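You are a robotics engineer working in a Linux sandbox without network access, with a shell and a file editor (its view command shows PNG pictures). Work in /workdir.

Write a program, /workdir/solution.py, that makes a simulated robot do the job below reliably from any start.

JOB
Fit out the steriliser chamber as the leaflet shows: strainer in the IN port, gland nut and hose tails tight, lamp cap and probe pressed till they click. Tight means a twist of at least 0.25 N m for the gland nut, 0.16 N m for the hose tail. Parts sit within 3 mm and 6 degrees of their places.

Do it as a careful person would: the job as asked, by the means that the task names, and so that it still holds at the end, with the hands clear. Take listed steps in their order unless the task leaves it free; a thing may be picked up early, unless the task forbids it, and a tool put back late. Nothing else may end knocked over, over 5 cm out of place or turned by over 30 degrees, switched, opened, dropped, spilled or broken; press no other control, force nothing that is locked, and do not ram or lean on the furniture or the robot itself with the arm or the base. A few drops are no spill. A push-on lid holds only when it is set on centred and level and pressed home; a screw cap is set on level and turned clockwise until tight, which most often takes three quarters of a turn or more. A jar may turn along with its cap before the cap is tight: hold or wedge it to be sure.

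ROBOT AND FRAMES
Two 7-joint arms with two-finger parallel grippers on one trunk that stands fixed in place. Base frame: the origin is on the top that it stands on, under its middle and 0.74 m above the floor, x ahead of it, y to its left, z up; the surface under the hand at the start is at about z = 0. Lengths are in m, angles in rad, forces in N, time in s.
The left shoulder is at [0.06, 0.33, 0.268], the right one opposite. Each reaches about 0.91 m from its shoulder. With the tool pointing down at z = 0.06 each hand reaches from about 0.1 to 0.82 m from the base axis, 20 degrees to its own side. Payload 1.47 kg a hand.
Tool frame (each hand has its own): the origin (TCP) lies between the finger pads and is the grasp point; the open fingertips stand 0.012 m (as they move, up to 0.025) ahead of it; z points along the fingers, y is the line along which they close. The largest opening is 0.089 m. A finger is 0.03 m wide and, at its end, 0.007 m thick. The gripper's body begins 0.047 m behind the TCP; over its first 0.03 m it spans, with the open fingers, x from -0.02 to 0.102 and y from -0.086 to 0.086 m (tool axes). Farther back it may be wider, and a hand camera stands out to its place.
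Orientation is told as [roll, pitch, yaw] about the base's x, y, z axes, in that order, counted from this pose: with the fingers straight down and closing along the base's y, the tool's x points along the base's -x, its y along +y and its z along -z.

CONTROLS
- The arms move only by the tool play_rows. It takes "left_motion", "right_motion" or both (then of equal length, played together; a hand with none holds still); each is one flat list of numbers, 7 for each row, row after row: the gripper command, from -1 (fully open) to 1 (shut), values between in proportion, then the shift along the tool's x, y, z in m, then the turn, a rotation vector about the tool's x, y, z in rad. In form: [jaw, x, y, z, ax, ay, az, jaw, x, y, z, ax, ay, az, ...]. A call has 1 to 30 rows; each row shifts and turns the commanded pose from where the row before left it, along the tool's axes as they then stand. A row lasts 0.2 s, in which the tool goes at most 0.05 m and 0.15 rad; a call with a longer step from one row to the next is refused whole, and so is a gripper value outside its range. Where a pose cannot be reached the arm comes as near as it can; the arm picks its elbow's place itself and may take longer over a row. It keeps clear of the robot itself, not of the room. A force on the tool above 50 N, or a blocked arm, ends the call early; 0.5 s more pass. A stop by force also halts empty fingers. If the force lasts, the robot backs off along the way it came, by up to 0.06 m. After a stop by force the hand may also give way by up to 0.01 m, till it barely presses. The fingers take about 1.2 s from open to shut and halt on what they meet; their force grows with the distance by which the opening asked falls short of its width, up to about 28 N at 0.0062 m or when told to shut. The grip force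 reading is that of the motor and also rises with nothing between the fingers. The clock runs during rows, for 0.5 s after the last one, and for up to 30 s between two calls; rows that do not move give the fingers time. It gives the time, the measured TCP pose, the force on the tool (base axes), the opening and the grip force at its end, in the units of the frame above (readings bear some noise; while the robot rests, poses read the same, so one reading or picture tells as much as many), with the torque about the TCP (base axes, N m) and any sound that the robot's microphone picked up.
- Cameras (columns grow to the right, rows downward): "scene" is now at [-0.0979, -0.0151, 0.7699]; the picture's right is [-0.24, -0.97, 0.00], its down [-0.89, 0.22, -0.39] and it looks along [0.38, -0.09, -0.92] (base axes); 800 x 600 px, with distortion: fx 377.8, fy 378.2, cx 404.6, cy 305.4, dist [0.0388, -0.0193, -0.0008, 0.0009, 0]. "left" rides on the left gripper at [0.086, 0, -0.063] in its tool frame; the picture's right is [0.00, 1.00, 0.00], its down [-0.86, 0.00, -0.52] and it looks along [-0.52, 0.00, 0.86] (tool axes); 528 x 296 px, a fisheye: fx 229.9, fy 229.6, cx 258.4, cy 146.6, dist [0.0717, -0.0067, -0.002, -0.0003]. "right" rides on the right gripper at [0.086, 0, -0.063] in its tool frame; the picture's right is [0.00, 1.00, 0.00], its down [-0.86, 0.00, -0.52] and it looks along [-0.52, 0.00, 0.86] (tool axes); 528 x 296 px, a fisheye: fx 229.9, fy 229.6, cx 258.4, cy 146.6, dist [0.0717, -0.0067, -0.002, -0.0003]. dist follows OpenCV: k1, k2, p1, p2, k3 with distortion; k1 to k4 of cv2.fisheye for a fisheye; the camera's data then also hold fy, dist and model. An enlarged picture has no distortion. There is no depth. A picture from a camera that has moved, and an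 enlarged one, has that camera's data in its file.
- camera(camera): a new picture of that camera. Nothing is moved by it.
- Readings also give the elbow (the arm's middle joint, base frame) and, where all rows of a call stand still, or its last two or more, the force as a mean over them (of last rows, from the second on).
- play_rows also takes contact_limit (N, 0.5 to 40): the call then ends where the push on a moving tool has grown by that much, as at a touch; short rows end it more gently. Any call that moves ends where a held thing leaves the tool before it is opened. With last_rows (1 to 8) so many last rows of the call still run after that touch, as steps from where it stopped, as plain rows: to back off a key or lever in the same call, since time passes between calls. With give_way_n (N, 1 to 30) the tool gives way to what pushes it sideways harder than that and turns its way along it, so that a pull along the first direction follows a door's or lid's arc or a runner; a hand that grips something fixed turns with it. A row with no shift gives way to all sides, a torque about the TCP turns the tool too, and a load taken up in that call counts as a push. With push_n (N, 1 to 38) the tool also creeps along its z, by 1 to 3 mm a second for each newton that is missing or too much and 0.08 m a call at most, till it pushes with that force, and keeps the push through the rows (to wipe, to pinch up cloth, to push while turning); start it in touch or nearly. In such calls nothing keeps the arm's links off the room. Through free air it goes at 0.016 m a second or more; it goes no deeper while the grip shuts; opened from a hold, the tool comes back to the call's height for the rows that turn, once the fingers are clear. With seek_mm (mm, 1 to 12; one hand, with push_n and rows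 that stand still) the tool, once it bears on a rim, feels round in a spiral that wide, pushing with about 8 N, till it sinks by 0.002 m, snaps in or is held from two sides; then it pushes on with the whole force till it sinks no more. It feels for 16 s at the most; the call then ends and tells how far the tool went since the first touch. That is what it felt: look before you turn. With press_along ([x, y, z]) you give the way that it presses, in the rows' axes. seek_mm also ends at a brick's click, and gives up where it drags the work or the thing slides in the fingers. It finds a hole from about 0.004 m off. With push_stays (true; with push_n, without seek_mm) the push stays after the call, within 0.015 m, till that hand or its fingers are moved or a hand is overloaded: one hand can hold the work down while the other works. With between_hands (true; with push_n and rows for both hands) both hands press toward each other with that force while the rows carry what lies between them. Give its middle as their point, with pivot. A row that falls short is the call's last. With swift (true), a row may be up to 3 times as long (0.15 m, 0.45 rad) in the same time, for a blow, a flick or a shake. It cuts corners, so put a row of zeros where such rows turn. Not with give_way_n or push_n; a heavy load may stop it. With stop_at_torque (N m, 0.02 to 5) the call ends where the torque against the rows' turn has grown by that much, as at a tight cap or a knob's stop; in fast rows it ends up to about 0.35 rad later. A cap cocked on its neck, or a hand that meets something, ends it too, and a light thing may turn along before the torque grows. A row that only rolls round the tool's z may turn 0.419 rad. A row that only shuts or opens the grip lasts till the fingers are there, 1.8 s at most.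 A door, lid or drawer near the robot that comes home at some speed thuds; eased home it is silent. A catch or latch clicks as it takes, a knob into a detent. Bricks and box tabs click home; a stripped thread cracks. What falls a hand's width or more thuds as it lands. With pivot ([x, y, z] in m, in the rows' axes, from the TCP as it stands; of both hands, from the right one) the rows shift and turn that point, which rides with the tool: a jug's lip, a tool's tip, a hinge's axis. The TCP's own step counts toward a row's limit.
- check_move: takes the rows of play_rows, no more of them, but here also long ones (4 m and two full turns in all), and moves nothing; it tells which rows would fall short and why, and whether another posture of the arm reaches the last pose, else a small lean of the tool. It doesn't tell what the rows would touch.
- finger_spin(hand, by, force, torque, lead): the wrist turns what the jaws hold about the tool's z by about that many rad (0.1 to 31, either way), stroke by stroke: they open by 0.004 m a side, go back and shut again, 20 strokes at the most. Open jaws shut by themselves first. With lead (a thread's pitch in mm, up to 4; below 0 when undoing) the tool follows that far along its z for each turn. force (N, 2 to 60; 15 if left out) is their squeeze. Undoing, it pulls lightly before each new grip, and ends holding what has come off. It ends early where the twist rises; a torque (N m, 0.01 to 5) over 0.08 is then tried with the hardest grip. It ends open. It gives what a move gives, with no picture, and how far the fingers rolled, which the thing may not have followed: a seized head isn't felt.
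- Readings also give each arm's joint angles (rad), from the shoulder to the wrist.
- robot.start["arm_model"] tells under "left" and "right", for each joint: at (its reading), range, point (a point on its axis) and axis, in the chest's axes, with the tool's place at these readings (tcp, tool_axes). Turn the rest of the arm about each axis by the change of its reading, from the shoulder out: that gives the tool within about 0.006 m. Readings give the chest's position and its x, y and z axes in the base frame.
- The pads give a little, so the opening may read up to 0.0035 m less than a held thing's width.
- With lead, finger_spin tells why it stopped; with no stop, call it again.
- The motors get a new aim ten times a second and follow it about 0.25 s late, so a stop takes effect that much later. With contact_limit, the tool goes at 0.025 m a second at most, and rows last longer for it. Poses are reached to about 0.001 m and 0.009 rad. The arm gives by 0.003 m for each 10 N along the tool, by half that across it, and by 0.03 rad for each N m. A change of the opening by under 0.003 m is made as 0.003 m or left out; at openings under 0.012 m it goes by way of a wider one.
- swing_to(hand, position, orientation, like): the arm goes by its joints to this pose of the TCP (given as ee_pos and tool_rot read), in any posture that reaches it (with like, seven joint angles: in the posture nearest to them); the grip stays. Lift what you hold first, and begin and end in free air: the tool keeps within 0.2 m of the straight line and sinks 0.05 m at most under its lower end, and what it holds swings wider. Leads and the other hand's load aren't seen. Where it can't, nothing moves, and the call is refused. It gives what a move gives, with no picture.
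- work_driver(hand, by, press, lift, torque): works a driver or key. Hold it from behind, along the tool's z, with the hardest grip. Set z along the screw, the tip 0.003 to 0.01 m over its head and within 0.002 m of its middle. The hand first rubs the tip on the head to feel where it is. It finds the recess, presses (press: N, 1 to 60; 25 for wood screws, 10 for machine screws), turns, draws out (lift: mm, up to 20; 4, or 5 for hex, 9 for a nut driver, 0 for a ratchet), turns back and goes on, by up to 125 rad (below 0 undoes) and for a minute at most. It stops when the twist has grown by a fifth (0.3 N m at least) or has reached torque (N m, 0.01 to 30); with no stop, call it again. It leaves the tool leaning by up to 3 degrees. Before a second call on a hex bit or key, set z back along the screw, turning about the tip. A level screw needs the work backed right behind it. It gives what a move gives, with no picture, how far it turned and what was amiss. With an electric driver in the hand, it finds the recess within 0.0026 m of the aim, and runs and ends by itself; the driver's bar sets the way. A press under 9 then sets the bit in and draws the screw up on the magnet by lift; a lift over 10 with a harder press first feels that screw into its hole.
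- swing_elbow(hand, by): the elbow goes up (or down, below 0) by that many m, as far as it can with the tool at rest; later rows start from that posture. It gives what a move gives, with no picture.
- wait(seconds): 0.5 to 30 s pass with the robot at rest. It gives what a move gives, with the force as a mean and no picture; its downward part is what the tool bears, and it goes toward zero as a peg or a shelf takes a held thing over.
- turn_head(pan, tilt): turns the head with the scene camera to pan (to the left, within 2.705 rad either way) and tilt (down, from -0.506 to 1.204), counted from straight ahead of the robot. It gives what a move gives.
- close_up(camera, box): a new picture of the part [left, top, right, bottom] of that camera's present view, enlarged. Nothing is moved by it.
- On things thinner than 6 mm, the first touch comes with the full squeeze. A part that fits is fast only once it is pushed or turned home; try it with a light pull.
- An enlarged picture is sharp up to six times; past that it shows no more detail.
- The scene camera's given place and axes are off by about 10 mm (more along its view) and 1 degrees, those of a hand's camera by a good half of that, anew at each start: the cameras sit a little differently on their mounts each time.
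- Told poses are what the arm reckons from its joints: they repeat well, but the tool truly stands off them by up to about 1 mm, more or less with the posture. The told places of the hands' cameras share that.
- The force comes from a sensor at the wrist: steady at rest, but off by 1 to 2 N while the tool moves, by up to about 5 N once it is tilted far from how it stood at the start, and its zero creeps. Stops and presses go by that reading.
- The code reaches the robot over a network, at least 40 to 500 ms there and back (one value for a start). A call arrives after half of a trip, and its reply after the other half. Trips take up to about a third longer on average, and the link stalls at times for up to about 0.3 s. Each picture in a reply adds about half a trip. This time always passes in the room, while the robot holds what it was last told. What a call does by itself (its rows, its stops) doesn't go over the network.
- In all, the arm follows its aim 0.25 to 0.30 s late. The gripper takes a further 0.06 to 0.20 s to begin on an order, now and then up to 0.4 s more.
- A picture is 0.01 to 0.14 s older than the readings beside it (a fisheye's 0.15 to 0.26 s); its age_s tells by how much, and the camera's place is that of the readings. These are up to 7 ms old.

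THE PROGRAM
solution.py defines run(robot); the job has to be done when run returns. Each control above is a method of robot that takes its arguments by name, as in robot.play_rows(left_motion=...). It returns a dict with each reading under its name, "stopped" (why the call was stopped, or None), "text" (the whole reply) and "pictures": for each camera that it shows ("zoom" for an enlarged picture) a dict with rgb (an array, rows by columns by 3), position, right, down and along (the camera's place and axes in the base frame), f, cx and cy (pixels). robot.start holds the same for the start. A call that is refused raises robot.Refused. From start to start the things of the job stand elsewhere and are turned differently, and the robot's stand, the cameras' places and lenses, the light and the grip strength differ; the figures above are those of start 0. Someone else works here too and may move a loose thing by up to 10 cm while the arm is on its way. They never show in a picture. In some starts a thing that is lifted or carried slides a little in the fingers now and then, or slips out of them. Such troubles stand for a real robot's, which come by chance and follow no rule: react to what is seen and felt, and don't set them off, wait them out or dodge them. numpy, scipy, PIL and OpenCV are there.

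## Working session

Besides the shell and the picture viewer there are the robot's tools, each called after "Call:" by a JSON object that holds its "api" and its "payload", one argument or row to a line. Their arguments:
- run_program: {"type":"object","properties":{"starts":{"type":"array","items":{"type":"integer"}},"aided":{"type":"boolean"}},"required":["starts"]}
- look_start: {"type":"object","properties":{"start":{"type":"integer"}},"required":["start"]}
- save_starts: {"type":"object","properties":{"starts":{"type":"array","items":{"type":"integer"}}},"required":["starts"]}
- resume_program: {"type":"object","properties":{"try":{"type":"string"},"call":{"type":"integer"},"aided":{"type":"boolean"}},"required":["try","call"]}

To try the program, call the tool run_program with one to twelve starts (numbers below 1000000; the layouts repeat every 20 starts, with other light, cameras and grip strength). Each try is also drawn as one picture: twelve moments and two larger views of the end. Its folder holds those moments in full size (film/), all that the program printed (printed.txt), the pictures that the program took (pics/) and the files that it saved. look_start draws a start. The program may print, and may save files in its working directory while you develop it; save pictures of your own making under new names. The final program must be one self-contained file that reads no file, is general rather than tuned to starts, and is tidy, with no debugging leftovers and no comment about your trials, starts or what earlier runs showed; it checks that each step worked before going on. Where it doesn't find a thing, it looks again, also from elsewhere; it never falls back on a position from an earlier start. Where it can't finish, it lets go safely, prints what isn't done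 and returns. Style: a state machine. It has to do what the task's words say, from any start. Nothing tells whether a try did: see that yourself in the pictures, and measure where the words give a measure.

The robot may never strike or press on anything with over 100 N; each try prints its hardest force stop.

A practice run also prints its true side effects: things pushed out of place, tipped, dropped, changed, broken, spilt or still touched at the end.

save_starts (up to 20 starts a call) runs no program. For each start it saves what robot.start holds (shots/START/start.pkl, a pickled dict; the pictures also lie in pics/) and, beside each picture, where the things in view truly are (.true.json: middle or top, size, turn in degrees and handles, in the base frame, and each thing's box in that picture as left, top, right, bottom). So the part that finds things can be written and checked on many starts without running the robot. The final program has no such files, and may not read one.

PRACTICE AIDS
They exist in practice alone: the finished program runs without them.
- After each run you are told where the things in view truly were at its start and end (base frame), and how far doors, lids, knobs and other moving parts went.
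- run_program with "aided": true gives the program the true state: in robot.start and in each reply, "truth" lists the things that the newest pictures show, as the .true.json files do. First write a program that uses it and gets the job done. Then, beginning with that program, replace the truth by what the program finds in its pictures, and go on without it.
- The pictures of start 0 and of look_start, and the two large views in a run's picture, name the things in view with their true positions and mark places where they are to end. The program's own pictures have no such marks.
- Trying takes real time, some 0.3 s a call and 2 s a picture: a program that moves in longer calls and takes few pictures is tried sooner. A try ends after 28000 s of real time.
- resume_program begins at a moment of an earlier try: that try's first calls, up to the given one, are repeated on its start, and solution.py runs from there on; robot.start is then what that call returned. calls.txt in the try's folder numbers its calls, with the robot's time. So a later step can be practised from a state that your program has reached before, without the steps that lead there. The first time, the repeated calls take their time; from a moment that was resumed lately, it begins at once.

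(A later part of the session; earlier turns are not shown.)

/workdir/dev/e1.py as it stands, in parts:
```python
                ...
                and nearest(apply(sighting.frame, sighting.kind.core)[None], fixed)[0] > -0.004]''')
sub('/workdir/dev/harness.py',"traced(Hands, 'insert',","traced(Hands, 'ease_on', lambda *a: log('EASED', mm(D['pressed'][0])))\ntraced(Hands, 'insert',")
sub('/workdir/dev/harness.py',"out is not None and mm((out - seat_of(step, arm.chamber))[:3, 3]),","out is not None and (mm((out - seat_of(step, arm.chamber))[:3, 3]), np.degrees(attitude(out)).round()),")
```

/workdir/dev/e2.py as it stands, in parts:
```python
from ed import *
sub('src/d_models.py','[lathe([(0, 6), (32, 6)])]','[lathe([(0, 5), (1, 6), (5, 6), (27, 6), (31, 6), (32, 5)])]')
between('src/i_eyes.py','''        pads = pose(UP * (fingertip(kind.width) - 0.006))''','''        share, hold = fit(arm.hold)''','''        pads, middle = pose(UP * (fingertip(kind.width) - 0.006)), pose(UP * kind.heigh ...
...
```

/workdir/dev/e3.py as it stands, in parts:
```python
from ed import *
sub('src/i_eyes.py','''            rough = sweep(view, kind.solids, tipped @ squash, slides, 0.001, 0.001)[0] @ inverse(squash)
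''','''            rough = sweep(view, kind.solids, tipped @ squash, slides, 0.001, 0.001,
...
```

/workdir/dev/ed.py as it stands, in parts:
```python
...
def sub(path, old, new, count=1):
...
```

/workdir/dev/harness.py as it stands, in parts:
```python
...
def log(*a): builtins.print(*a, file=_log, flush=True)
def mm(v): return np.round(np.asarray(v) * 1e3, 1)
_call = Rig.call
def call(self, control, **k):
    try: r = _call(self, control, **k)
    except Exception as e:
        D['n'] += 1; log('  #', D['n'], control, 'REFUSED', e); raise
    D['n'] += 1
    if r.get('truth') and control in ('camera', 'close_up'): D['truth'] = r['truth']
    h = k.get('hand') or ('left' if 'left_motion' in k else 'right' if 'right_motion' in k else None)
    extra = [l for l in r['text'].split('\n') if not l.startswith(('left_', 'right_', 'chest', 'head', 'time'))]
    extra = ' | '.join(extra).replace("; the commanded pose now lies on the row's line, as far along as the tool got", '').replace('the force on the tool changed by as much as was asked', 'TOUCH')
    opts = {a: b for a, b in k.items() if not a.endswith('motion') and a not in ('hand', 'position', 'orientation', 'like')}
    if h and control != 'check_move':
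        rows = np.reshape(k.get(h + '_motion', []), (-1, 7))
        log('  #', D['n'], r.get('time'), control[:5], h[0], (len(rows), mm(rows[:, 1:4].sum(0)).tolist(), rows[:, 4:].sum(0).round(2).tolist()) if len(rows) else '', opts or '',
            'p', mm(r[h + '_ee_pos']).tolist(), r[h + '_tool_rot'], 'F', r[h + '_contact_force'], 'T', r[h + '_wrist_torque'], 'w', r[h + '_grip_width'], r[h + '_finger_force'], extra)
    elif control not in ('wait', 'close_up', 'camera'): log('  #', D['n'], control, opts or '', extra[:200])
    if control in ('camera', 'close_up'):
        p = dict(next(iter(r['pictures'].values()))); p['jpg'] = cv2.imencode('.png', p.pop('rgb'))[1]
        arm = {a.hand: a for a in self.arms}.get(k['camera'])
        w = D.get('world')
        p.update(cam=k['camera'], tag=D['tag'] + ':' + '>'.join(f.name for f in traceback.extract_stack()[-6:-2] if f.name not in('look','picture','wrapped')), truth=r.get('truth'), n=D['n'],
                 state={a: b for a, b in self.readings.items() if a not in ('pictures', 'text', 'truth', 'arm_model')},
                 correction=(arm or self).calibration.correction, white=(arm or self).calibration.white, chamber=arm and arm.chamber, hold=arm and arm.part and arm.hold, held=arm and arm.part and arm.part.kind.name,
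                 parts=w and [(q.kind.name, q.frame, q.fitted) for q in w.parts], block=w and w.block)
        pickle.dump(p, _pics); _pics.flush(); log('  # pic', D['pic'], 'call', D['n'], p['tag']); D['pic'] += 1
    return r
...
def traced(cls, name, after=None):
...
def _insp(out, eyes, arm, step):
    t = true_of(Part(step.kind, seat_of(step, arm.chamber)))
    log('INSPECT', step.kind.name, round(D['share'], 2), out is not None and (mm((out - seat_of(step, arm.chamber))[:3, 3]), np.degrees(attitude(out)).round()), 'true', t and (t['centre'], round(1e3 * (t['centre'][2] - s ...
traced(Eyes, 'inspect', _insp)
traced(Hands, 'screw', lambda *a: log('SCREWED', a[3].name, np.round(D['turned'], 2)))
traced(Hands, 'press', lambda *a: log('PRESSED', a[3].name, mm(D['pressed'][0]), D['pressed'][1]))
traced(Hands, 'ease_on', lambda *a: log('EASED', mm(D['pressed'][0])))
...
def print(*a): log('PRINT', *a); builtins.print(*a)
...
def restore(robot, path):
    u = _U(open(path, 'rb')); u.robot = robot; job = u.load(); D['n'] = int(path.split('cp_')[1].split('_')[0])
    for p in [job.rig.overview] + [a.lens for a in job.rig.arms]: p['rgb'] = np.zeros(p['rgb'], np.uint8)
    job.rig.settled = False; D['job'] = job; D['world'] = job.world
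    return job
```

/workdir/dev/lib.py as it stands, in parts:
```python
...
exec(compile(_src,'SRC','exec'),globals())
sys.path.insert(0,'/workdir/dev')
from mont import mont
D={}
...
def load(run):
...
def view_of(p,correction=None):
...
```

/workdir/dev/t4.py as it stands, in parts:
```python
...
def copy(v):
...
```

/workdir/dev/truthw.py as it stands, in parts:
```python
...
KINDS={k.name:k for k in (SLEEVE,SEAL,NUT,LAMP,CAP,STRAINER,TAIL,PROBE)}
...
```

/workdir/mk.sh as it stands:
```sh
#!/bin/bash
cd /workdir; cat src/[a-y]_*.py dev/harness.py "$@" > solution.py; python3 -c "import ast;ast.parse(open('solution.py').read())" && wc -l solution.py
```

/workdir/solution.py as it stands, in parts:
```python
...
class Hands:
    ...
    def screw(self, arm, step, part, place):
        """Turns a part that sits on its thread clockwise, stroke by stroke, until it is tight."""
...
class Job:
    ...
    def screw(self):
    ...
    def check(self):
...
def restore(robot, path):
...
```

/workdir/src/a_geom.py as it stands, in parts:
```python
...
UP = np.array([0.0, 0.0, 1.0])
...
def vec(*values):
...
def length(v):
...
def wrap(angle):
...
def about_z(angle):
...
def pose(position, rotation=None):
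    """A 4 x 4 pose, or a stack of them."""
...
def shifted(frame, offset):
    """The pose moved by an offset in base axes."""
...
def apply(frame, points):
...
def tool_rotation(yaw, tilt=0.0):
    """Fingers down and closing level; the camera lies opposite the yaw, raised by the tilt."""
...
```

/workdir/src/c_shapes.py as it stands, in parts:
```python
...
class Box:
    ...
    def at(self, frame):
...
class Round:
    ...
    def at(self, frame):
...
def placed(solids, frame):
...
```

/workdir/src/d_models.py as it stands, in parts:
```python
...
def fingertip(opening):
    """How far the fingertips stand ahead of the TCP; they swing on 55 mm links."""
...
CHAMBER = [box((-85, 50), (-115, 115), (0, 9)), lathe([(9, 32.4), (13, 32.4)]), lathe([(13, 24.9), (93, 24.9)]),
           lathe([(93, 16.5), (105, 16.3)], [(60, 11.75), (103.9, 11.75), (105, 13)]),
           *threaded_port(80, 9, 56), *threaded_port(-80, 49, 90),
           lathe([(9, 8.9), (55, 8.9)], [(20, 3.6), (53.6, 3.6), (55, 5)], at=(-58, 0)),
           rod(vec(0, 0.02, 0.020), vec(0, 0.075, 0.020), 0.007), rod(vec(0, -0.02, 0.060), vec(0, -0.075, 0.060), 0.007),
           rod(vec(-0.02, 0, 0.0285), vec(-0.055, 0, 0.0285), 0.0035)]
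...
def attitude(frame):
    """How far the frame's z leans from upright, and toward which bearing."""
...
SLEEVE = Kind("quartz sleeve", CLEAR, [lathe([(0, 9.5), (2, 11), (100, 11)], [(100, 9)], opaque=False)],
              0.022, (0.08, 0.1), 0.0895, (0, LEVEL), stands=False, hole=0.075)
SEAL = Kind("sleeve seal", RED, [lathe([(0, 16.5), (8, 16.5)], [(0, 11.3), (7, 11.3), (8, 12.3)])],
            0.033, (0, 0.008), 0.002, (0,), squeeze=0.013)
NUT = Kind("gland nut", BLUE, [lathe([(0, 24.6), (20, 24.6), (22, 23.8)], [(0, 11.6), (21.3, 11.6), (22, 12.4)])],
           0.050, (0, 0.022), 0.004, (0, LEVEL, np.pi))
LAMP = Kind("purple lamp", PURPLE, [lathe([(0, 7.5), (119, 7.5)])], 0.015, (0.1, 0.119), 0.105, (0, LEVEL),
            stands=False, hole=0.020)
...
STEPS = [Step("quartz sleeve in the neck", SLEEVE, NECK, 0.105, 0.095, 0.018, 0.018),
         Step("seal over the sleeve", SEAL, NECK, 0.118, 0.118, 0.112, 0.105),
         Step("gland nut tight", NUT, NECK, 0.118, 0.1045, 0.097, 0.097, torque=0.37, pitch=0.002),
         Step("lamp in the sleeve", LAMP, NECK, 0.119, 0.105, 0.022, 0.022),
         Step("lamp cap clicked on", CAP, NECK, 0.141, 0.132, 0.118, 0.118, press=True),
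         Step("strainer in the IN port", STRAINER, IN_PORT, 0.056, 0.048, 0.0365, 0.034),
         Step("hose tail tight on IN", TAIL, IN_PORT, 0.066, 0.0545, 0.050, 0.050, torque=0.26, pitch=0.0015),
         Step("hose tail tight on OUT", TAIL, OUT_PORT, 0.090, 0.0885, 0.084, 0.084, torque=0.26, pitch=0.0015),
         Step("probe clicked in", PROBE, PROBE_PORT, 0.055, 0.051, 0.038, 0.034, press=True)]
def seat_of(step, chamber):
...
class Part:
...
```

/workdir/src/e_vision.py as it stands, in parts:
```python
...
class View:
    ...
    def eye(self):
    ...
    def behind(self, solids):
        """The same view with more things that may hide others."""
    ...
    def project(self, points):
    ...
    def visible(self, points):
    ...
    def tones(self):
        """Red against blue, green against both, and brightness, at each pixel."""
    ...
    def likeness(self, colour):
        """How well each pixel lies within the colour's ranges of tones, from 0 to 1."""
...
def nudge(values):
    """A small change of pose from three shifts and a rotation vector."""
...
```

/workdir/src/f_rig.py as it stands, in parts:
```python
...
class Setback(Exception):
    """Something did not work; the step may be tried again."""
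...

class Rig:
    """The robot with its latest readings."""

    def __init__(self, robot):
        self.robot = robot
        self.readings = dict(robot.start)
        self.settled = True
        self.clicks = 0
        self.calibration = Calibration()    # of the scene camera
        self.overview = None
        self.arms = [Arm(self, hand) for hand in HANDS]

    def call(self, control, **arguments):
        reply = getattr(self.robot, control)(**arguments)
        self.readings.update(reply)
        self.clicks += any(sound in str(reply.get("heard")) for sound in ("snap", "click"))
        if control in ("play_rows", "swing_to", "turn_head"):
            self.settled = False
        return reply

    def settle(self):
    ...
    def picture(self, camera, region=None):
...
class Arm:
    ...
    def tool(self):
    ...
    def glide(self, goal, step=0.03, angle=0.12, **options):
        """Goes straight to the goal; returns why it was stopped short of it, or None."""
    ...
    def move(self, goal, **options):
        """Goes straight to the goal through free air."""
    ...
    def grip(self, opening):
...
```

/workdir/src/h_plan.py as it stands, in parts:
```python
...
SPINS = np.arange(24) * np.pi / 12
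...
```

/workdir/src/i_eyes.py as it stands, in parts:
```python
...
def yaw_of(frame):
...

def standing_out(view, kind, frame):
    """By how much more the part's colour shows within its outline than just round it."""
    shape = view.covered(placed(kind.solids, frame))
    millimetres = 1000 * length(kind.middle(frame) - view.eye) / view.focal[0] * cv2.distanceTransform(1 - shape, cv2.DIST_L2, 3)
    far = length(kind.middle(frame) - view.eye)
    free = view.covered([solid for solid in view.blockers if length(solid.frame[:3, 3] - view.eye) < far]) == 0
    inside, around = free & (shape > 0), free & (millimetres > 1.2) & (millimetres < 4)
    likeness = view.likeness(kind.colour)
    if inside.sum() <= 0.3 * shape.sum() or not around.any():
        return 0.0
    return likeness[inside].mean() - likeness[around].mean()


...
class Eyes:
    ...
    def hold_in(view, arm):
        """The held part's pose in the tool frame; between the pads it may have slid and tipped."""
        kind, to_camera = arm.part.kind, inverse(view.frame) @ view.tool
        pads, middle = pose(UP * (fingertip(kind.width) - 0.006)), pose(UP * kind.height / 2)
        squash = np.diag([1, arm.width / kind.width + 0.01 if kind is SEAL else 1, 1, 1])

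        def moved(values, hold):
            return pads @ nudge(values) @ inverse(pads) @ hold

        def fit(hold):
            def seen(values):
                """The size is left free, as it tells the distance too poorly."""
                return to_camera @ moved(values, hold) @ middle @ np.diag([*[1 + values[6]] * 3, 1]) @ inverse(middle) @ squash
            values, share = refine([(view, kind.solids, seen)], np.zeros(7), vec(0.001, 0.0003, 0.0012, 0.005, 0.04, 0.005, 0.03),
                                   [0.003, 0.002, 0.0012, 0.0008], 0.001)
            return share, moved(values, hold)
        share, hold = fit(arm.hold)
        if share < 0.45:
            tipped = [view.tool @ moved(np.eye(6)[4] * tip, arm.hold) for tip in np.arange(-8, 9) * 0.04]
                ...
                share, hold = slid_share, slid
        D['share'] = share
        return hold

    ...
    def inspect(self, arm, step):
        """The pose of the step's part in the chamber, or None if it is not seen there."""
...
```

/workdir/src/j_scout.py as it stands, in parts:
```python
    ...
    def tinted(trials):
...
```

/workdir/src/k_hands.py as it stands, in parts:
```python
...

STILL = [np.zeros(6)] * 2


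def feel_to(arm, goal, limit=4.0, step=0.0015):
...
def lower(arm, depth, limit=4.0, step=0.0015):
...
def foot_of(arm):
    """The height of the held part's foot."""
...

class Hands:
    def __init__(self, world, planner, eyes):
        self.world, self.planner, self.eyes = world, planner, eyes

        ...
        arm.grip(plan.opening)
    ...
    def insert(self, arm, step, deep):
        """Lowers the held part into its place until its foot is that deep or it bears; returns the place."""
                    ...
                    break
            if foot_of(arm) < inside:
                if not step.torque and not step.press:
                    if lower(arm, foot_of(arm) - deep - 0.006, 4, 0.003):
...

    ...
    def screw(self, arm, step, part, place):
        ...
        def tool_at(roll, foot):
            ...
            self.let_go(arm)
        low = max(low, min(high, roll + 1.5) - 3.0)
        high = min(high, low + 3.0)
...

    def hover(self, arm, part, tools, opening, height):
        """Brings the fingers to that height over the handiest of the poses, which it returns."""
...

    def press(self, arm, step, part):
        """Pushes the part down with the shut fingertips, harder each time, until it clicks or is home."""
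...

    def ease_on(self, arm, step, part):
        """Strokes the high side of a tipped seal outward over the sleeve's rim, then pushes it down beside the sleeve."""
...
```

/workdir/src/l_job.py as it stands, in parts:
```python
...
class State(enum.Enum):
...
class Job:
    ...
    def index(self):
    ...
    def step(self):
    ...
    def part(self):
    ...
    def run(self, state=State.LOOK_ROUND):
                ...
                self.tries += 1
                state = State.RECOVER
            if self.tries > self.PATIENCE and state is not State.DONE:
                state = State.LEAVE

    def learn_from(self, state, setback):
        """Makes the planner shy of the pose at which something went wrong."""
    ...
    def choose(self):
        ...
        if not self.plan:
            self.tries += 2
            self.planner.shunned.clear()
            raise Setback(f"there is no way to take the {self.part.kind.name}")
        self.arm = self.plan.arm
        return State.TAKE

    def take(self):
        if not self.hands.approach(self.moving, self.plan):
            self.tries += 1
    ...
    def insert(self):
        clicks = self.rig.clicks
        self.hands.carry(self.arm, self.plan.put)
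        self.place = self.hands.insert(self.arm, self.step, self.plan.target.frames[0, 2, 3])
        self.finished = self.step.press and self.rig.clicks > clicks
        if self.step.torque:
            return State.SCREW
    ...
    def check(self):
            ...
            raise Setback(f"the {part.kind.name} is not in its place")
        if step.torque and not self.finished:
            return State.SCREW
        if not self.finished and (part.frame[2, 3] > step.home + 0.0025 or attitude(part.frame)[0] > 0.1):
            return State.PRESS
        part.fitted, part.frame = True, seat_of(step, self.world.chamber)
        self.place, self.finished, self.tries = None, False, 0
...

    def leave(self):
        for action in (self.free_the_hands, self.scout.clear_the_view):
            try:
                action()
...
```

```bash
cd /workdir; cat dev/ed.py; cat > dev/e40.py <<'EOF'
import sys; sys.path.insert(0, '/workdir/dev')
from ed import *
sub('src/f_rig.py', '''class Rig:
    """The robot with its latest readings."""
''', '''class OutOfTime(Exception):
    """The job has taken far longer than it should."""


class Rig:
    """The robot with its latest readings."""
''')
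sub('src/f_rig.py', '''        self.clicks = 0
''', '''        self.clicks = 0
        self.deadline = 3000.0              # by the robot's clock
''')
sub('src/f_rig.py', '''        reply = getattr(self.robot, control)(**arguments)
''', '''        if self.readings["time"] > self.deadline:
            raise OutOfTime
        reply = getattr(self.robot, control)(**arguments)
''')
sub('src/l_job.py', '''                state = State.RECOVER
            if self.tries''', '''                state = State.RECOVER
            except OutOfTime:
                print(f"{state.name}: the time is up")
                state = State.LEAVE
            if self.tries''')
sub('src/l_job.py', '''    def leave(self):
''', '''    def leave(self):
        self.rig.deadline = np.inf
''')
sub('src/l_job.py', '''        if step.torque and not self.finished:
            return State.SCREW
        if not self.finished and (part.frame[2, 3] > step.home + 0.0025 or attitude(part.frame)[0] > 0.1):
            return State.PRESS
''', '''        seated = part.frame[2, 3] < step.home + 0.0025 and attitude(part.frame)[0] < 0.1
        if step.torque and not (self.finished and seated):
            self.tries += 4 * self.finished
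            return State.SCREW
        if not self.finished and (step.press or not seated):
            return State.PRESS
''')
sub('src/l_job.py', '''        clicks = self.rig.clicks
        (self.hands.ease_on if self.step.kind is SEAL else self.hands.press)(self.arm, self.step, self.part)
        self.finished = self.rig.clicks > clicks
        self.tries += 1
''', '''        self.tries += 2
        if self.step.press:
            self.finished = self.hands.click_home(self.arm, self.step, self.part)
        elif self.step.kind is SEAL:
            self.hands.ease_on(self.arm, self.step, self.part)
        else:
            self.hands.nudge_down(self.arm, self.step, self.part)
''')
sub('src/d_models.py', '0.066, 0.0545, 0.050, 0.050,', '0.066, 0.0545, 0.048, 0.048,')
sub('src/d_models.py', '0.090, 0.0885, 0.084, 0.084,', '0.090, 0.0885, 0.082, 0.082,')
s = open('/workdir/src/k_hands.py').read()
a = s.index('        low = max(low, min(high, roll + 1.5) - 3.0)'); b = s.index('    def hover(')
s = s[:a] + '''        low = max(low, min(high, roll + 1.5) - STROKE)
        high = min(high, low + STROKE)
        stiff = False
        for _ in range(int(40 / (high - low))):
            arm.move(tool_at(low, first_foot - lead * turned), angle=0.35)
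            idle = arm.twist
            arm.grip(kind.width - 0.01)
            if abs(arm.width - kind.width) > 0.0035:
                raise Setback(f"the fingers did not close on the {kind.name}")
            if stiff:
                tight, stiff = tighten(arm, idle, step.torque), False
            else:
                goal = tool_at(high, first_foot - lead * (turned + high - low))
                tight, stiff = False, bool(arm.glide(goal, angle=0.1, stop_at_torque=0.12))
            turned += wrap(yaw - low - STROKE / 2 - yaw_of(arm.aim) - np.pi) + STROKE / 2
            D['turned'] = turned, arm.twist - idle, low, high
            arm.grip(kind.width + 0.008)
            if tight:
                return
        raise Setback(f"the {kind.name} does not get tight")

''' + s[b:]
a = s.index('    def press(self'); b = s.index('    def ease_on(')
s = s[:a] + '''    def over_top(self, arm, step, part):
        """Brings the shut fingertips just over a part in the chamber; returns the tool's height with the part at home."""
        home = seat_of(step, arm.chamber)[:3, 3] + UP * (step.kind.height + fingertip(0))
        self.hover(arm, part, pose(home + UP * 0.001, [tool_rotation(yaw) for yaw in SPINS]), 0.0,
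                   max(part.frame[2, 3] - step.home, 0) + 0.005)
        return home[2]

    def nudge_down(self, arm, step, part):
        """Pushes lightly on a part that has not slid all the way in."""
        home, over = self.over_top(arm, step, part), arm.aim
        if lower(arm, arm.aim[2, 3] - home, 4, 0.001):
            lower(arm, arm.aim[2, 3] - home, 8, 0.001)
        D['pressed'] = arm.tool[2, 3] - home, 0
        arm.move(shifted(over, UP * 0.01))

    def click_home(self, arm, step, part):
        """Presses the part down, harder each time; tells whether it clicked, or else bears the hardest push at its depth."""
        rig = self.world.rig
        home, over, clicks = self.over_top(arm, step, part), arm.aim, rig.clicks
        for limit in ({"contact_limit": 25}, {"contact_limit": 40}, {}):
            arm.glide(shifted(arm.aim, UP * (home - 0.017 - arm.aim[2, 3])), step=0.001, **limit)
            if rig.clicks > clicks:
                break
        done = rig.clicks > clicks or arm.tool[2, 3] < home + 0.0005
        D['pressed'] = arm.tool[2, 3] - home, rig.clicks - clicks
        arm.move(shifted(over, UP * 0.01))
        return done

''' + s[b:]
s = s.replace('''STILL = [np.zeros(6)] * 2
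''', '''STILL = [np.zeros(6)] * 2
STROKE = 2.85       # the most that a part is turned with one grip
''')
s = s.replace('''class Hands:
''', '''def tighten(arm, idle, torque):
    """Turns the gripped part on by small steps; tells whether its twist reached the torque and stayed there."""
    for steps in range(28):
        arm.glide(arm.aim @ pose(np.zeros(3), about_z(0.016)))
        if arm.twist - idle >= torque:
            arm.rig.settle()
            if arm.twist - idle >= 0.85 * torque:
                return True
        if steps > 12 and arm.twist - idle < 0.07:
            break
    return False


class Hands:
''')
s = s.replace('''            if foot_of(arm) < inside:
                if not step.torque''', '''            if foot_of(arm) < inside and length(((arm.tool @ arm.hold)[:3, 3] - mouth)[:2]) < 0.007:
                if not step.torque''')
open('/workdir/src/k_hands.py', 'w').write(s)
sub('dev/harness.py', "traced(Hands, 'press', lambda *a: log('PRESSED', a[3].name, mm(D['pressed'][0]), D['pressed'][1]))",
 "for _n in ('click_home', 'nudge_down'): traced(Hands, _n, lambda *a: log('PRESSED', a[0], a[3].name, mm(D['pressed'][0]), D['pressed'][1]))")
sub('dev/harness.py', "def call(self, control, **k):\n", "def call(self, control, **k):\n    if time.time() - D['t0'] > D.get('limit', 6000) and self.deadline < np.inf: self.deadline = 0\n    if time.time() - D['t0'] > D.get('limit', 6000) + 400: raise SystemError('real time')\n")
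sub('dev/harness.py', "    D['n'] += 1\n    if r.get('truth')", "    D['n'] += 1\n    if 'heard' in r['text']: log('HEARD', repr(r.get('heard')), self.clicks)\n    if r.get('truth')")
sub('dev/harness.py', "    job.rig.settled = False;", "    job.rig.__dict__.setdefault('deadline', 3000.); job.rig.settled = False;")
EOF
python3 dev/e40.py; cat dev/s5.py | head -40; cat dev/lib.py | head -60; ls -la dev/MI*; free -m
```

```text
import os
def sub(path, old, new, count=1):
    s=open(os.path.join('/workdir',path)).read(); assert old in s, (path, old[:60]); open(os.path.join('/workdir',path),'w').write(s.replace(old,new,count))
def between(path, a, b, new):
    s=open(os.path.join('/workdir',path)).read(); i=s.index(a); j=s.index(b,i) if b else len(s); open(os.path.join('/workdir',path),'w').write(s[:i]+new+s[j:])
from lib import *
from types import SimpleNamespace as NS
for r in sys.argv[1:]:
  seen=set()
  for p in pickle.load(open(f'MI_{r}.pkl','rb')):
    if 'measure' not in p['tag'] or p['held'] in seen: continue
    seen.add(p['held']); v=view_of(p); k=KINDS[p['held']]
    built=CHAMBER+[s for st,q in zip(STEPS,p['parts']) if q[2] for s in placed(st.kind.solids,seat_of(st,np.eye(4)))]
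    arm=NS(part=NS(kind=k),hold=p['hold'],width=p['state'][p['cam']+'_grip_width'])
    h=Eyes.hold_in(v.behind(placed(built,p['chamber'])),arm)
    t=min([t for t in p['truth'] if t['name']==k.name],key=lambda t:length(vec(*t['centre'])-v.tool[:3,3]))
    e=lambda h:((k.middle(v.tool@h)-t['centre'])@v.tool[:3,:3]*1e3).round(1)
    print(r[-1],k.name[-6:],round(D['share'],2),'prior',e(p['hold']),'fit',e(h),'tilt',round(math.degrees(attitude(v.tool@h)[0]),1),t['tilt'])
import glob,sys,os,pickle,time
_src=''.join(open(f).read() for f in sorted(glob.glob('/workdir/src/[a-y]_*.py')))
exec(compile(_src,'SRC','exec'),globals())
sys.path.insert(0,'/workdir/dev')
from mont import mont
D={}
np.set_printoptions(precision=4,suppress=True,linewidth=200)
def overlay(view,items,k=1.0,crop=None,gamma=1.0,spacing=0.0015):
    im=(255*(view.rgb/255.)**gamma).astype(np.uint8); o=np.zeros(2)
    if crop is not None:
        c=[int(max(0,x)) for x in crop]; im=im[c[1]:c[3],c[0]:c[2]]; o=np.array(c[:2])
    im=cv2.resize(im,None,fx=k,fy=k,interpolation=cv2.INTER_CUBIC)
    for n,(solids,frame) in enumerate(items):
        ol=Outline(view,solids,inverse(view.frame)@frame,spacing)
        for u in (ol.pixels-o+0.5)*k-0.5: cv2.circle(im,(int(u[0]*16),int(u[1]*16)),10,[(255,0,255),(0,255,0),(255,255,0)][n%3],-1,cv2.LINE_AA,4)
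    return im
def rpy2R(r): return Rotation.from_euler('xyz',r).as_matrix()@FINGERS_DOWN
def sharp(view,solids,frame,spacing=0.001):
    ol=Outline(view,solids,inverse(view.frame)@frame,spacing)
    if len(ol.points)<2: return 0,0
    t=sample(view.tensor(),ol.pixels[None])[0]; al=(t[:,1:]*ol.doubled).sum(1)
    return (np.maximum(t[:,0]+al,0)**0.25*np.clip(al/(t[:,0]+1),0,1)).sum(),len(t)
def scan(build,D,keys,sight,span=1.5,step=0.25,verbose=True):
    # sight: list of (view, frame); build(D)-> solids
    for k in keys:
        base=build(D); mod=build({**D,k:D[k]+0.3})
        sig=lambda s: np.r_[s.frame.ravel(),s.half,*( [s.outside.ravel(),s.bore.ravel()] if isinstance(s,Round) else [])]
        idx=[i for i,(a,b) in enumerate(zip(base,mod)) if np.abs(sig(a)-sig(b)).max()>1e-7]
        vals=D[k]+np.arange(-span,span+1e-6,step); sc=[]
        for v in vals:
            S=build({**D,k:v}); tot=n=0
            for view,F in sight:
                old=view.blockers; view.blockers=old+placed([s for i,s in enumerate(S) if i not in idx],F)
                a,b=sharp(view,[S[i] for i in idx],F); tot+=a; n+=b; view.blockers=old
            sc.append(tot/max(n,1))
        sc=np.array(sc); i=sc.argmax(); best=vals[i]
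        if 0<i<len(sc)-1: best+=step*0.5*(sc[i-1]-sc[i+1])/(sc[i-1]-2*sc[i]+sc[i+1])
        if verbose: print(k,round(D[k],2),'->',round(best,2),'contrast',round(sc.max()/np.median(sc),3),flush=True)
        D[k]=round(float(best),2)
    return D
exec(open('/workdir/dev/truthw.py').read(),globals())
def load(run):
    out=[]
    with open(f'/workdir/runs/{run}/pics.pkl','rb') as f:
        while True:
            try: p=pickle.load(f)
            except EOFError: break
            if isinstance(p,list): return p
            p['rgb']=cv2.imdecode(p.pop('jpg'),1); out.append(p)
    return out
def view_of(p,correction=None):
    c=p.get('correction') if correction is None else correction
    c=Calibration(np.eye(4) if c is None else c, p['white'] if p.get('white') is not None else np.zeros(3))
    if p['cam']=='scene': return View(p,told_pose(p),c)
    h=p['cam']; tool=pose(p['state'][h+'_ee_pos'],(told_pose(p)@inverse(CAMERA_MOUNT))[:3,:3])
    v=View(p,tool@CAMERA_MOUNT,c); v.tool=tool; w=p['state'][h+'_grip_width']
    v.blockers=placed(finger_solids(w)+hand_solids(w)[:4],v.tool)
    return v
def recal(P):
    SP=vec(.02,.02,.2,.005,.005,.008,.01,.01,.01)
-rw-r--r-- 1 agent agent 15198620 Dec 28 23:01 dev/MI_028_start0.pkl
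-rw-r--r-- 1 agent agent 14356884 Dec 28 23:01 dev/MI_028_start1.pkl
-rw-r--r-- 1 agent agent 16045819 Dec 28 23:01 dev/MI_028_start2.pkl
-rw-r--r-- 1 agent agent 14353587 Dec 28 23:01 dev/MI_028_start3.pkl
               total        used        free      shared  buff/cache   available
Mem:            3984         347        3660          13         200        3637
Swap:              0           0           0
```

```bash
cd /workdir; cat > dev/e41.py <<'EOF'
import sys; sys.path.insert(0, '/workdir/dev')
from ed import *
sub('src/i_eyes.py', '''        D['share'] = share
        return rough @ nudge(values) if share > 0.25 else None''', '''        frame = rough @ nudge(values)
        D['share'] = share; D['tint'] = tinted(view, kind, frame)
        return frame if share > 0.25 and (kind is SLEEVE or tinted(view, kind, frame) > 0.25) else None''')
sub('src/i_eyes.py', '''def standing_out(view, kind, frame):''', '''def tinted(view, kind, frame):
    """The share of what nothing hides of the part that has its colour in the picture."""
    points = apply(frame, kind.core)
    points = points[view.visible(points)]
    return view.at(view.likeness(kind.colour), points).mean() if len(points) else 0.0


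def standing_out(view, kind, frame):''')
sub('dev/harness.py', "log('INSPECT', step.kind.name, round(D['share'], 2),", "log('INSPECT', step.kind.name, round(D['share'], 2), round(D['tint'], 2),")
EOF
python3 dev/e41.py; cat > dev/s8.py <<'EOF'
from lib import *
from types import SimpleNamespace as NS
for r in sys.argv[1:]:
  n=0
  for p in pickle.load(open(f'MI_{r}.pkl','rb')):
    if 'inspect' not in p['tag']: continue
    n+=1
    if n>12: break
    v=view_of(p)
    parts=[Part(KINDS[q[0]],q[1],q[2]) for q in p['parts']]
    idx=next(i for i,q in enumerate(parts) if not q.fitted)
    eyes=Eyes(NS(parts=parts),None); arm=NS(chamber=p['chamber'],look=lambda *a:v)
    out=[]
    for j in (idx,idx+1):
        if j>8: continue
        st=STEPS[j]
        if j>idx:
            if st.place!=STEPS[idx].place: continue
            parts[idx].fitted=True
        f=eyes.inspect(arm,st)
        t=min([t for t in p['truth'] if t['name']==st.kind.name] or [None],key=lambda t:t and length(vec(*t['centre'])-seat_of(st,p['chamber'])[:3,3]))
        out.append(f"{st.kind.name[-6:]} share {D['share']:.2f} tint {D['tint']:.2f} "+(f"dz {1e3*(f[2,3]-st.home):.1f}" if f is not None else 'NONE')+(f" true {1e3*(t['centre'][2]-st.kind.height/2-st.home):.1f}" if t and j==idx else ''))
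    print(r[-1],' | NEG '.join(out))
EOF
cd dev; python3 s8.py 028_start0 028_start1 028_start2 028_start3
```

```text
0 sleeve share 0.43 tint 0.96 dz -0.1 true 0.0 | NEG e seal share 0.27 tint 0.00 NONE
0 e seal share 0.56 tint 0.89 dz 7.1 true 8.0 | NEG nd nut share 0.13 tint 0.00 NONE
0 e seal share 0.58 tint 0.67 dz -1.0 true 0.0 | NEG nd nut share 0.17 tint 0.00 NONE
0 nd nut share 0.60 tint 0.24 NONE true 0.0 | NEG e lamp share 0.10 tint 0.03 NONE
0 e lamp share 0.65 tint 0.11 NONE true -0.5 | NEG mp cap share 0.06 tint 0.02 NONE
0 mp cap share 0.70 tint 0.62 dz 2.0 true 2.5
0 rainer share 0.71 tint 0.62 dz 0.0 true 0.0 | NEG e tail share 0.09 tint 0.00 NONE
0 e tail share 0.50 tint 0.80 dz 0.2 true -0.0
0 e tail share 0.50 tint 0.80 dz 0.2 true -0.0
1 sleeve share 0.57 tint 0.98 dz 0.2 true 0.0 | NEG e seal share 0.29 tint 0.00 NONE
1 e seal share 0.83 tint 1.00 dz 8.9 true 9.0 | NEG nd nut share 0.25 tint 0.00 NONE
1 e seal share 0.61 tint 0.66 dz -0.5 true 0.0 | NEG nd nut share 0.26 tint 0.00 NONE
1 nd nut share 0.60 tint 0.19 NONE true 0.0 | NEG e lamp share 0.11 tint 0.00 NONE
1 e lamp share 0.68 tint 0.11 NONE true -0.5 | NEG mp cap share 0.06 tint 0.00 NONE
1 mp cap share 0.67 tint 0.65 dz 0.6 true 2.5
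1 rainer share 0.70 tint 0.75 dz -0.1 true 0.0 | NEG e tail share 0.07 tint 0.00 NONE
1 e tail share 0.48 tint 0.91 dz 0.3 true -0.0
1 e tail share 0.49 tint 0.93 dz 0.3 true -0.0
2 sleeve share 0.47 tint 0.92 dz 0.1 true 0.0 | NEG e seal share 0.27 tint 0.00 NONE
2 e seal share 0.72 tint 1.00 dz 7.8 true 8.0 | NEG nd nut share 0.20 tint 0.00 NONE
2 e seal share 0.62 tint 0.69 dz -0.5 true 0.0 | NEG nd nut share 0.21 tint 0.00 NONE
2 nd nut share 0.57 tint 0.68 dz 0.3 true 0.0 | NEG e lamp share 0.03 tint 0.00 NONE
2 e lamp share 0.69 tint 0.17 NONE true -0.5 | NEG mp cap share 0.08 tint 0.10 NONE
2 mp cap share 0.65 tint 0.60 dz 0.7 true 2.5
2 rainer share 0.13 tint 0.00 NONE true -44.0 | NEG e tail share 0.17 tint 0.04 NONE
2 rainer share 0.22 tint 0.00 NONE true -44.0 | NEG e tail share 0.05 tint 0.00 NONE
2 e tail share 0.45 tint 0.90 dz -0.1 true -0.0
2 e tail share 0.46 tint 0.91 dz -0.3 true -0.0
3 sleeve share 0.56 tint 1.00 dz 0.0 true 0.0 | NEG e seal share 0.31 tint 0.00 NONE
3 e seal share 0.70 tint 0.97 dz 9.2 true 9.0 | NEG nd nut share 0.18 tint 0.00 NONE
3 e seal share 0.69 tint 0.69 dz -0.3 true 0.0 | NEG nd nut share 0.21 tint 0.00 NONE
3 nd nut share 0.61 tint 0.99 dz 0.4 true 0.0 | NEG e lamp share 0.07 tint 0.04 NONE
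3 e lamp share 0.72 tint 0.24 NONE true -0.5 | NEG mp cap share 0.03 tint 0.00 NONE
3 mp cap share 0.67 tint 0.58 dz 2.2 true 2.5
3 rainer share 0.73 tint 0.66 dz 0.2 true 0.0 | NEG e tail share 0.11 tint 0.00 NONE
3 e tail share 0.51 tint 0.96 dz 0.4 true -0.0
3 e tail share 0.51 tint 0.96 dz 0.4 true -0.0
```

```bash
cd /workdir/dev; cat > s9.py <<'EOF'
from lib import *
ims=[]
for r in ('028_start0','028_start1'):
  for p in pickle.load(open(f'MI_{r}.pkl','rb')):
    if 'inspect' not in p['tag'] or not p['tag'].startswith(('nut','lamp')): continue
    v=view_of(p); k=NUT if p['tag'].startswith('nut') else LAMP
    st=[s for s in STEPS if s.kind is k][0]; f=seat_of(st,p['chamber'])
    built=CHAMBER+[s for st,q in zip(STEPS,p['parts']) if q[2] for s in placed(st.kind.solids,seat_of(st,np.eye(4)))]
    v=v.behind(placed(built,p['chamber'])); pts=apply(f,k.core); pts=pts[v.visible(pts)]
    t=v.at(v.tones(),pts)-v.calibration.white
    print(r,k.name,len(pts),np.percentile(t,[10,50,90],axis=0).T.round(2).tolist(),k.colour)
    im=v.rgb.copy()
    for u in v.project(pts): cv2.circle(im,(int(u[0]),int(u[1])),1,(0,255,0),-1)
    ims.append(cv2.resize(im,(380,int(380*im.shape[0]/im.shape[1]))))
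h=max(i.shape[0] for i in ims)
cv2.imwrite('/workdir/dev/m.png',np.hstack([np.pad(i,((0,h-i.shape[0]),(0,0),(0,0))) for i in ims])[...,::-1])
EOF
python3 s9.py
```

```text
028_start0 gland nut 64 [[-0.91, -0.61, -0.44], [-0.06, -0.05, -0.02], [-1.03, -0.37, -0.3]] ((-1.45, -0.78), (-0.07, 0.08), (-2.0, -0.3))
028_start0 purple lamp 104 [[-0.1, -0.05, 0.0], [-0.06, -0.01, 0.01], [-0.72, -0.12, 0.11]] ((-0.25, 0.1), (-0.16, -0.08), (-1.0, -0.1))
028_start1 gland nut 64 [[-0.89, -0.61, -0.47], [-0.07, -0.05, -0.03], [-1.09, -0.33, -0.27]] ((-1.45, -0.78), (-0.07, 0.08), (-2.0, -0.3))
028_start1 purple lamp 104 [[-0.11, -0.06, -0.02], [-0.09, -0.01, 0.01], [-0.71, -0.09, 0.12]] ((-0.25, 0.1), (-0.16, -0.08), (-1.0, -0.1))
```

View /workdir/dev/m.png

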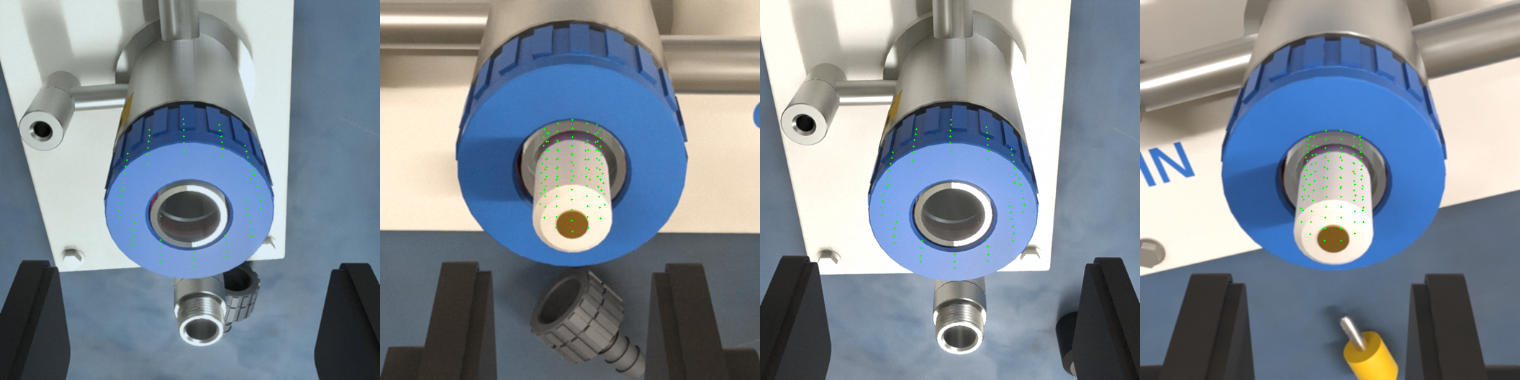

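```bash
cd /workdir; python3 - <<'EOF'
import sys; sys.path.insert(0, '/workdir/dev')
from ed import *
sub('src/i_eyes.py', "return frame if share > 0.25 and (kind is SLEEVE or tinted(view, kind, frame) > 0.25) else None",
    "return frame if share + (0.1 if kind is SLEEVE else 0.3 * tinted(view, kind, frame)) > 0.4 else None")
EOF
cat > dev/x1.py <<'EOF'
def run(robot):
    job = restore(robot, '/workdir/runs/028_start0/cp_388_screw.pkl')
    D['limit'] = 2400
    job.run(State.SCREW) if False else None
    state = State.SCREW
    job.screw(); job.check()
    cap = job.world.parts[4]; cap.frame = shifted(cap.frame, UP * 0.0025)
    job.hands.click_home(job.arm, STEPS[4], cap)
    job.run(State.CHOOSE)
EOF
./mk.sh dev/x1.py; python3 -m pyflakes solution.py 2>/dev/null | head; grep -n "def tighten" -A 12 solution.py
```

```text
2372 solution.py
1796:def tighten(arm, idle, torque):
1797-    """Turns the gripped part on by small steps; tells whether its twist reached the torque and stayed there."""
1798-    for steps in range(28):
1799-        arm.glide(arm.aim @ pose(np.zeros(3), about_z(0.016)))
1800-        if arm.twist - idle >= torque:
1801-            arm.rig.settle()
1802-            if arm.twist - idle >= 0.85 * torque:
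1803-                return True
1804-        if steps > 12 and arm.twist - idle < 0.07:
1805-            break
1806-    return False
1807-
1808-
```

Call:
{"api": "resume_program", "payload": {
  "try": "028_start0",
  "call": 388,
  "aided": true
}}

```text
start 0: the program crashed; ended at 827 s after 30 calls; force stops 0; side effects: uv tail0 is still touched; picture: runs/029_start0/film.png
truly, at the start (base frame, m): quartz sleeve middle [0.315, 0.234, 0.056], turned -81.0 degrees; sleeve seal middle [0.164, 0.012, 0.004], turned -90.0 degrees; purple lamp middle [0.324, 0.18, 0.065], turned -81.0 degrees; inlet strainer middle [0.093, 0.019, 0.016], turned 146.0 degrees; gland nut middle [0.183, -0.458, 0.011], turned 147.0 degrees; lamp cap middle [0.29, -0.334, 0.016], turned 112.0 degrees; hose tail middle [0.334, -0.213, 0.016], turned -102.0 degrees; hose tail middle [0.192, -0.082, 0.016], turned -137.0 degrees; temperature probe middle [0.417, 0.341, 0.01], turned 9.0 degrees; leaflet middle [0.536, -0.012, 0.133], turned -90.0 degrees; lamp block middle [0.327, 0.16, 0.014], turned -81.0 degrees
truly, at the end (base frame, m): quartz sleeve middle [0.32, -0.069, 0.068], turned -159.0 degrees; sleeve seal middle [0.32, -0.07, 0.109], turned -99.0 degrees; purple lamp middle [0.32, -0.068, 0.081], turned -94.0 degrees; inlet strainer middle [0.32, 0.01, 0.05], turned -168.0 degrees; gland nut middle [0.32, -0.07, 0.108], turned -75.0 degrees; lamp cap middle [0.32, -0.07, 0.136], turned 79.0 degrees; hose tail middle [0.32, 0.01, 0.072], turned -20.0 degrees; hose tail middle [0.192, -0.082, 0.016], turned -137.0 degrees; temperature probe middle [0.417, 0.341, 0.01], turned 9.0 degrees; lamp block middle [0.327, 0.16, 0.014], turned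 -81.0 degrees; leaflet middle [0.536, -0.012, 0.133], turned -90.0 degrees
Traceback (most recent call last):
  File "solution.py", line 2369, in run
    job.screw(); job.check()
    ~~~~~~~~~^^
  File "solution.py", line 2340, in wrapped
    return f(job)
  File "solution.py", line 2188, in screw
    self.hands.screw(self.arm, self.step, self.part, self.place)
    ~~~~~~~~~~~~~~~~^^^^^^^^^^^^^^^^^^^^^^^^^^^^^^^^^^^^^^^^^^^^
  File "solution.py", line 2297, in wrapped
    t = time.process_time(); out = f(*a, **k)
                                   ~^^^^^^^^^
  File "solution.py", line 1983, in screw
    arm.grip(kind.width + 0.008)
    ~~~~~~~~^^^^^^^^^^^^^^^^^^^^
  File "solution.py", line 902, in grip
    self.play([np.zeros(6)])
    ~~~~~~~~~^^^^^^^^^^^^^^^
  File "solution.py", line 850, in play
    stopped = self.rig.call("play_rows", **self.motion(rows[first:first + 30]), **options)["stopped"]
              ~~~~~~~~~~~~~^^^^^^^^^^^^^^^^^^^^^^^^^^^^^^^^^^^^^^^^^^^^^^^^^^^^^^^^^^^^^^^
  File "solution.py", line 2268, in call
    try: r = _call(self, control, **k)
             ~~~~~^^^^^^^^^^^^^^^^^^^^
  File "solution.py", line 747, in call
    raise OutOfTime
<run_path>.OutOfTime
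```

```bash
cd /workdir; head -c 1500 runs/029_start0/log.txt | cut -c1-200; tail -3 runs/029_start0/log.txt | cut -c1-200; ls -la --time-style=full-iso runs/029_start0 | head -20; grep -n "limit" dev/harness.py
```

```text
STATE screw tail call 388 time 752.2 real 2111
  # 389 755.9 play_ r (6, [-0.0, 0.0, 0.1], [-0.0, -0.0, 0.5]) {'stop_at_torque': 0.12} p [320.5, 9.6, 84.7] [0.0, 0.002, -3.091] F [0.5, 0.8, 0.0] T [-0.11, 0.06, 0.0] w 0.0317 27.0 right joints allo
  # 390 757.3 play_ r (1, [0.0, 0.0, 0.0], [0.0, 0.0, 0.0])  p [320.1, 11.0, 85.7] [0.005, 0.003, -3.096] F [-0.5, 5.0, 0.8] T [-0.35, 0.04, -0.08] w 0.0392 0.0 right joints allow a turn about the too
  # 391 759.7 play_ r (8, [-0.5, -0.1, 5.3], [0.0, -0.0, -2.5])  p [320.2, 8.4, 78.6] [-0.002, 0.002, -0.592] F [0.5, 1.1, 0.1] T [-0.13, 0.07, 0.01] w 0.0397 0.1 right joints allow a turn about the t
  # 392 761.0 play_ r (1, [0.0, 0.0, 0.0], [0.0, 0.0, 0.0])  p [321.0, 8.9, 79.1] [0.0, 0.0, -0.599] F [3.0, 1.3, -0.2] T [-0.1, 0.04, 0.0] w 0.0317 25.5 right joints allow a turn about the tool's z o
  # 393 766.0 play_ r (21, [0.0, 0.0, 0.5], [0.0, 0.0, 2.0]) {'stop_at_torque': 0.12} p [319.1, 9.1, 78.5] [-0.002, -0.001, -2.604] F [-1.8, 1.3, 0.0] T [-0.07, 0.07, 0.04] w 0.0317 25.4 right joints 
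  # 394 767.4 play_ r (1, [0.0, 0.0, 0.0], [0.0, 0.0, 0.0])  p [320.2, 9.0, 79.5] [0.0, -0.002, -2.605] F [0.5, 0.9, -0.2] T [-0.12, 0.07, 0.01] w 0.04 0.0 right joints allow a turn about the tool's z
  # 395 769.4 play_ r (6, [0.0, 0.0, 0.0], [0.0, 0.0, -2.0]) 
  # 417 821.9 play_ r (1, [0.0, 0.0, 0.0], [0.0, 0.0, 0.0])  p [320.3, 9.5, 76.9] [-0.002, 0.0, -0.604] F [-0.3, -0.3, 0.7] T [-0.13, 0.06, -0.01] w 0.0317 23.9 right joints allow a turn about the too
  # 418 827.3 play_ r (21, [0.0, 0.0, 0.5], [0.0, 0.0, 2.0]) {'stop_at_torque': 0.12} p [319.8, 9.5, 76.5] [0.003, -0.002, -2.607] F [-2.2, 0.9, 0.2] T [-0.07, 0.03, 0.04] w 0.0317 24.3 right joints a
  # 419 play_rows REFUSED 
total 1556
drwxr-xr-x  3 agent agent    4096 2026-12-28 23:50:31.172790535 +0000 .
drwxr-xr-x 73 agent agent    4096 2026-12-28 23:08:37.448903424 +0000 ..
-rw-r--r--  1 agent agent    8741 1970-01-01 00:00:00.000000000 +0000 calls.txt
-rw-r--r--  1 agent agent   24280 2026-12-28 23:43:49.103907068 +0000 cp_388_screw.pkl
drwxr-xr-x  2 agent agent    4096 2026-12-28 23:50:31.164790535 +0000 film
-rw-r--r--  1 agent agent 1410492 1970-01-01 00:00:00.000000000 +0000 film.png
-rw-r--r--  1 agent agent    6952 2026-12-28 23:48:45.736795270 +0000 log.txt
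-rw-r--r--  1 agent agent       0 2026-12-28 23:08:38.532903375 +0000 pics.pkl
-rw-r--r--  1 agent agent    1346 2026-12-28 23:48:45.740795270 +0000 printed.txt
-rw-r--r--  1 agent agent  115775 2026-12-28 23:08:37.454529762 +0000 solution.py
13:    if time.time() - D['t0'] > D.get('limit', 6000) and self.deadline < np.inf: self.deadline = 0
14:    if time.time() - D['t0'] > D.get('limit', 6000) + 400: raise SystemError('real time')
```

```bash
cd /workdir; sed -i "s/^def call(self, control, \*\*k):/def call(self, control, **k):\n    if not D.get('began'): D['began'] = D['t0'] = time.time()/" dev/harness.py; sed -n 384,392p runs/028_start0/calls.txt | cut -c1-150; head -3 runs/028_start0/calls.txt | cut -c1-200; grep -c REFUSED runs/028_start0/log.txt;  ./mk.sh dev/x1.py; sed -n '/^def call/,+4p' solution.py
```

```text
384 746.7 s wait
385 747.0 s close_up
386 748.6 s play_rows
387 752.2 s play_rows
388 754.3 s play_rows
389 755.7 s play_rows
390 757.7 s play_rows
391 759.3 s play_rows
392 764.3 s play_rows
1 3.7 s swing_to
2 7.4 s swing_to
3 8.8 s turn_head
1
2373 solution.py
def call(self, control, **k):
    if not D.get('began'): D['began'] = D['t0'] = time.time()
    if time.time() - D['t0'] > D.get('limit', 6000) and self.deadline < np.inf: self.deadline = 0
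    if time.time() - D['t0'] > D.get('limit', 6000) + 400: raise SystemError('real time')
    try: r = _call(self, control, **k)
```

```bash
cd /workdir; sed -i "s/D\['n'\] += 1; log('  #', D\['n'\], control, 'REFUSED', e)/log('  #', D['n'], control, 'REFUSED', e)/" dev/harness.py; cat > dev/x1.py <<'EOF'
def run(robot):
    job = restore(robot, '/workdir/runs/028_start0/cp_388_screw.pkl')
    D['limit'] = 2400
    job.rig.settle(); job.arm.aim = job.arm.tool
    log('tool', mm(job.arm.tool[:3, 3]), job.arm.force)
    lower(job.arm, foot_of(job.arm) - 0.0505)
    job.screw(); job.check()
    cap = job.world.parts[4]; cap.frame = shifted(cap.frame, UP * 0.0025)
    job.hands.click_home(job.arm, STEPS[4], cap)
    job.run(State.CHOOSE)
EOF
./mk.sh dev/x1.py; grep -c "REFUSED" solution.py
```

```text
2374 solution.py
1
```

Call:
{"api": "resume_program", "payload": {
  "try": "028_start0",
  "call": 388,
  "aided": true
}}

```text
start 0: the program ran to its end; ended at 1383 s after 302 calls; force stops 2, the hardest at 51 N; side effects: none; picture: runs/030_start0/film.png
truly, at the start (base frame, m): quartz sleeve middle [0.315, 0.234, 0.056], turned -81.0 degrees; sleeve seal middle [0.164, 0.012, 0.004], turned -90.0 degrees; purple lamp middle [0.324, 0.18, 0.065], turned -81.0 degrees; inlet strainer middle [0.093, 0.019, 0.016], turned 146.0 degrees; gland nut middle [0.183, -0.458, 0.011], turned 147.0 degrees; lamp cap middle [0.29, -0.334, 0.016], turned 112.0 degrees; hose tail middle [0.334, -0.213, 0.016], turned -102.0 degrees; hose tail middle [0.192, -0.082, 0.016], turned -137.0 degrees; temperature probe middle [0.417, 0.341, 0.01], turned 9.0 degrees; leaflet middle [0.536, -0.012, 0.133], turned -90.0 degrees; lamp block middle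 [0.327, 0.16, 0.014], turned -81.0 degrees
truly, at the end (base frame, m): gland nut middle [0.32, -0.07, 0.108], turned -75.0 degrees; lamp cap middle [0.32, -0.07, 0.134], turned 122.0 degrees; hose tail middle [0.32, 0.01, 0.071], turned 108.0 degrees; hose tail middle [0.32, -0.15, 0.105], turned 118.0 degrees; temperature probe middle [0.262, -0.07, 0.057], turned 149.0 degrees; parts box middle [0.58, -0.53, 0.058], turned -96.0 degrees
PRESS: the left hand fell short
The chamber is fitted out.
```

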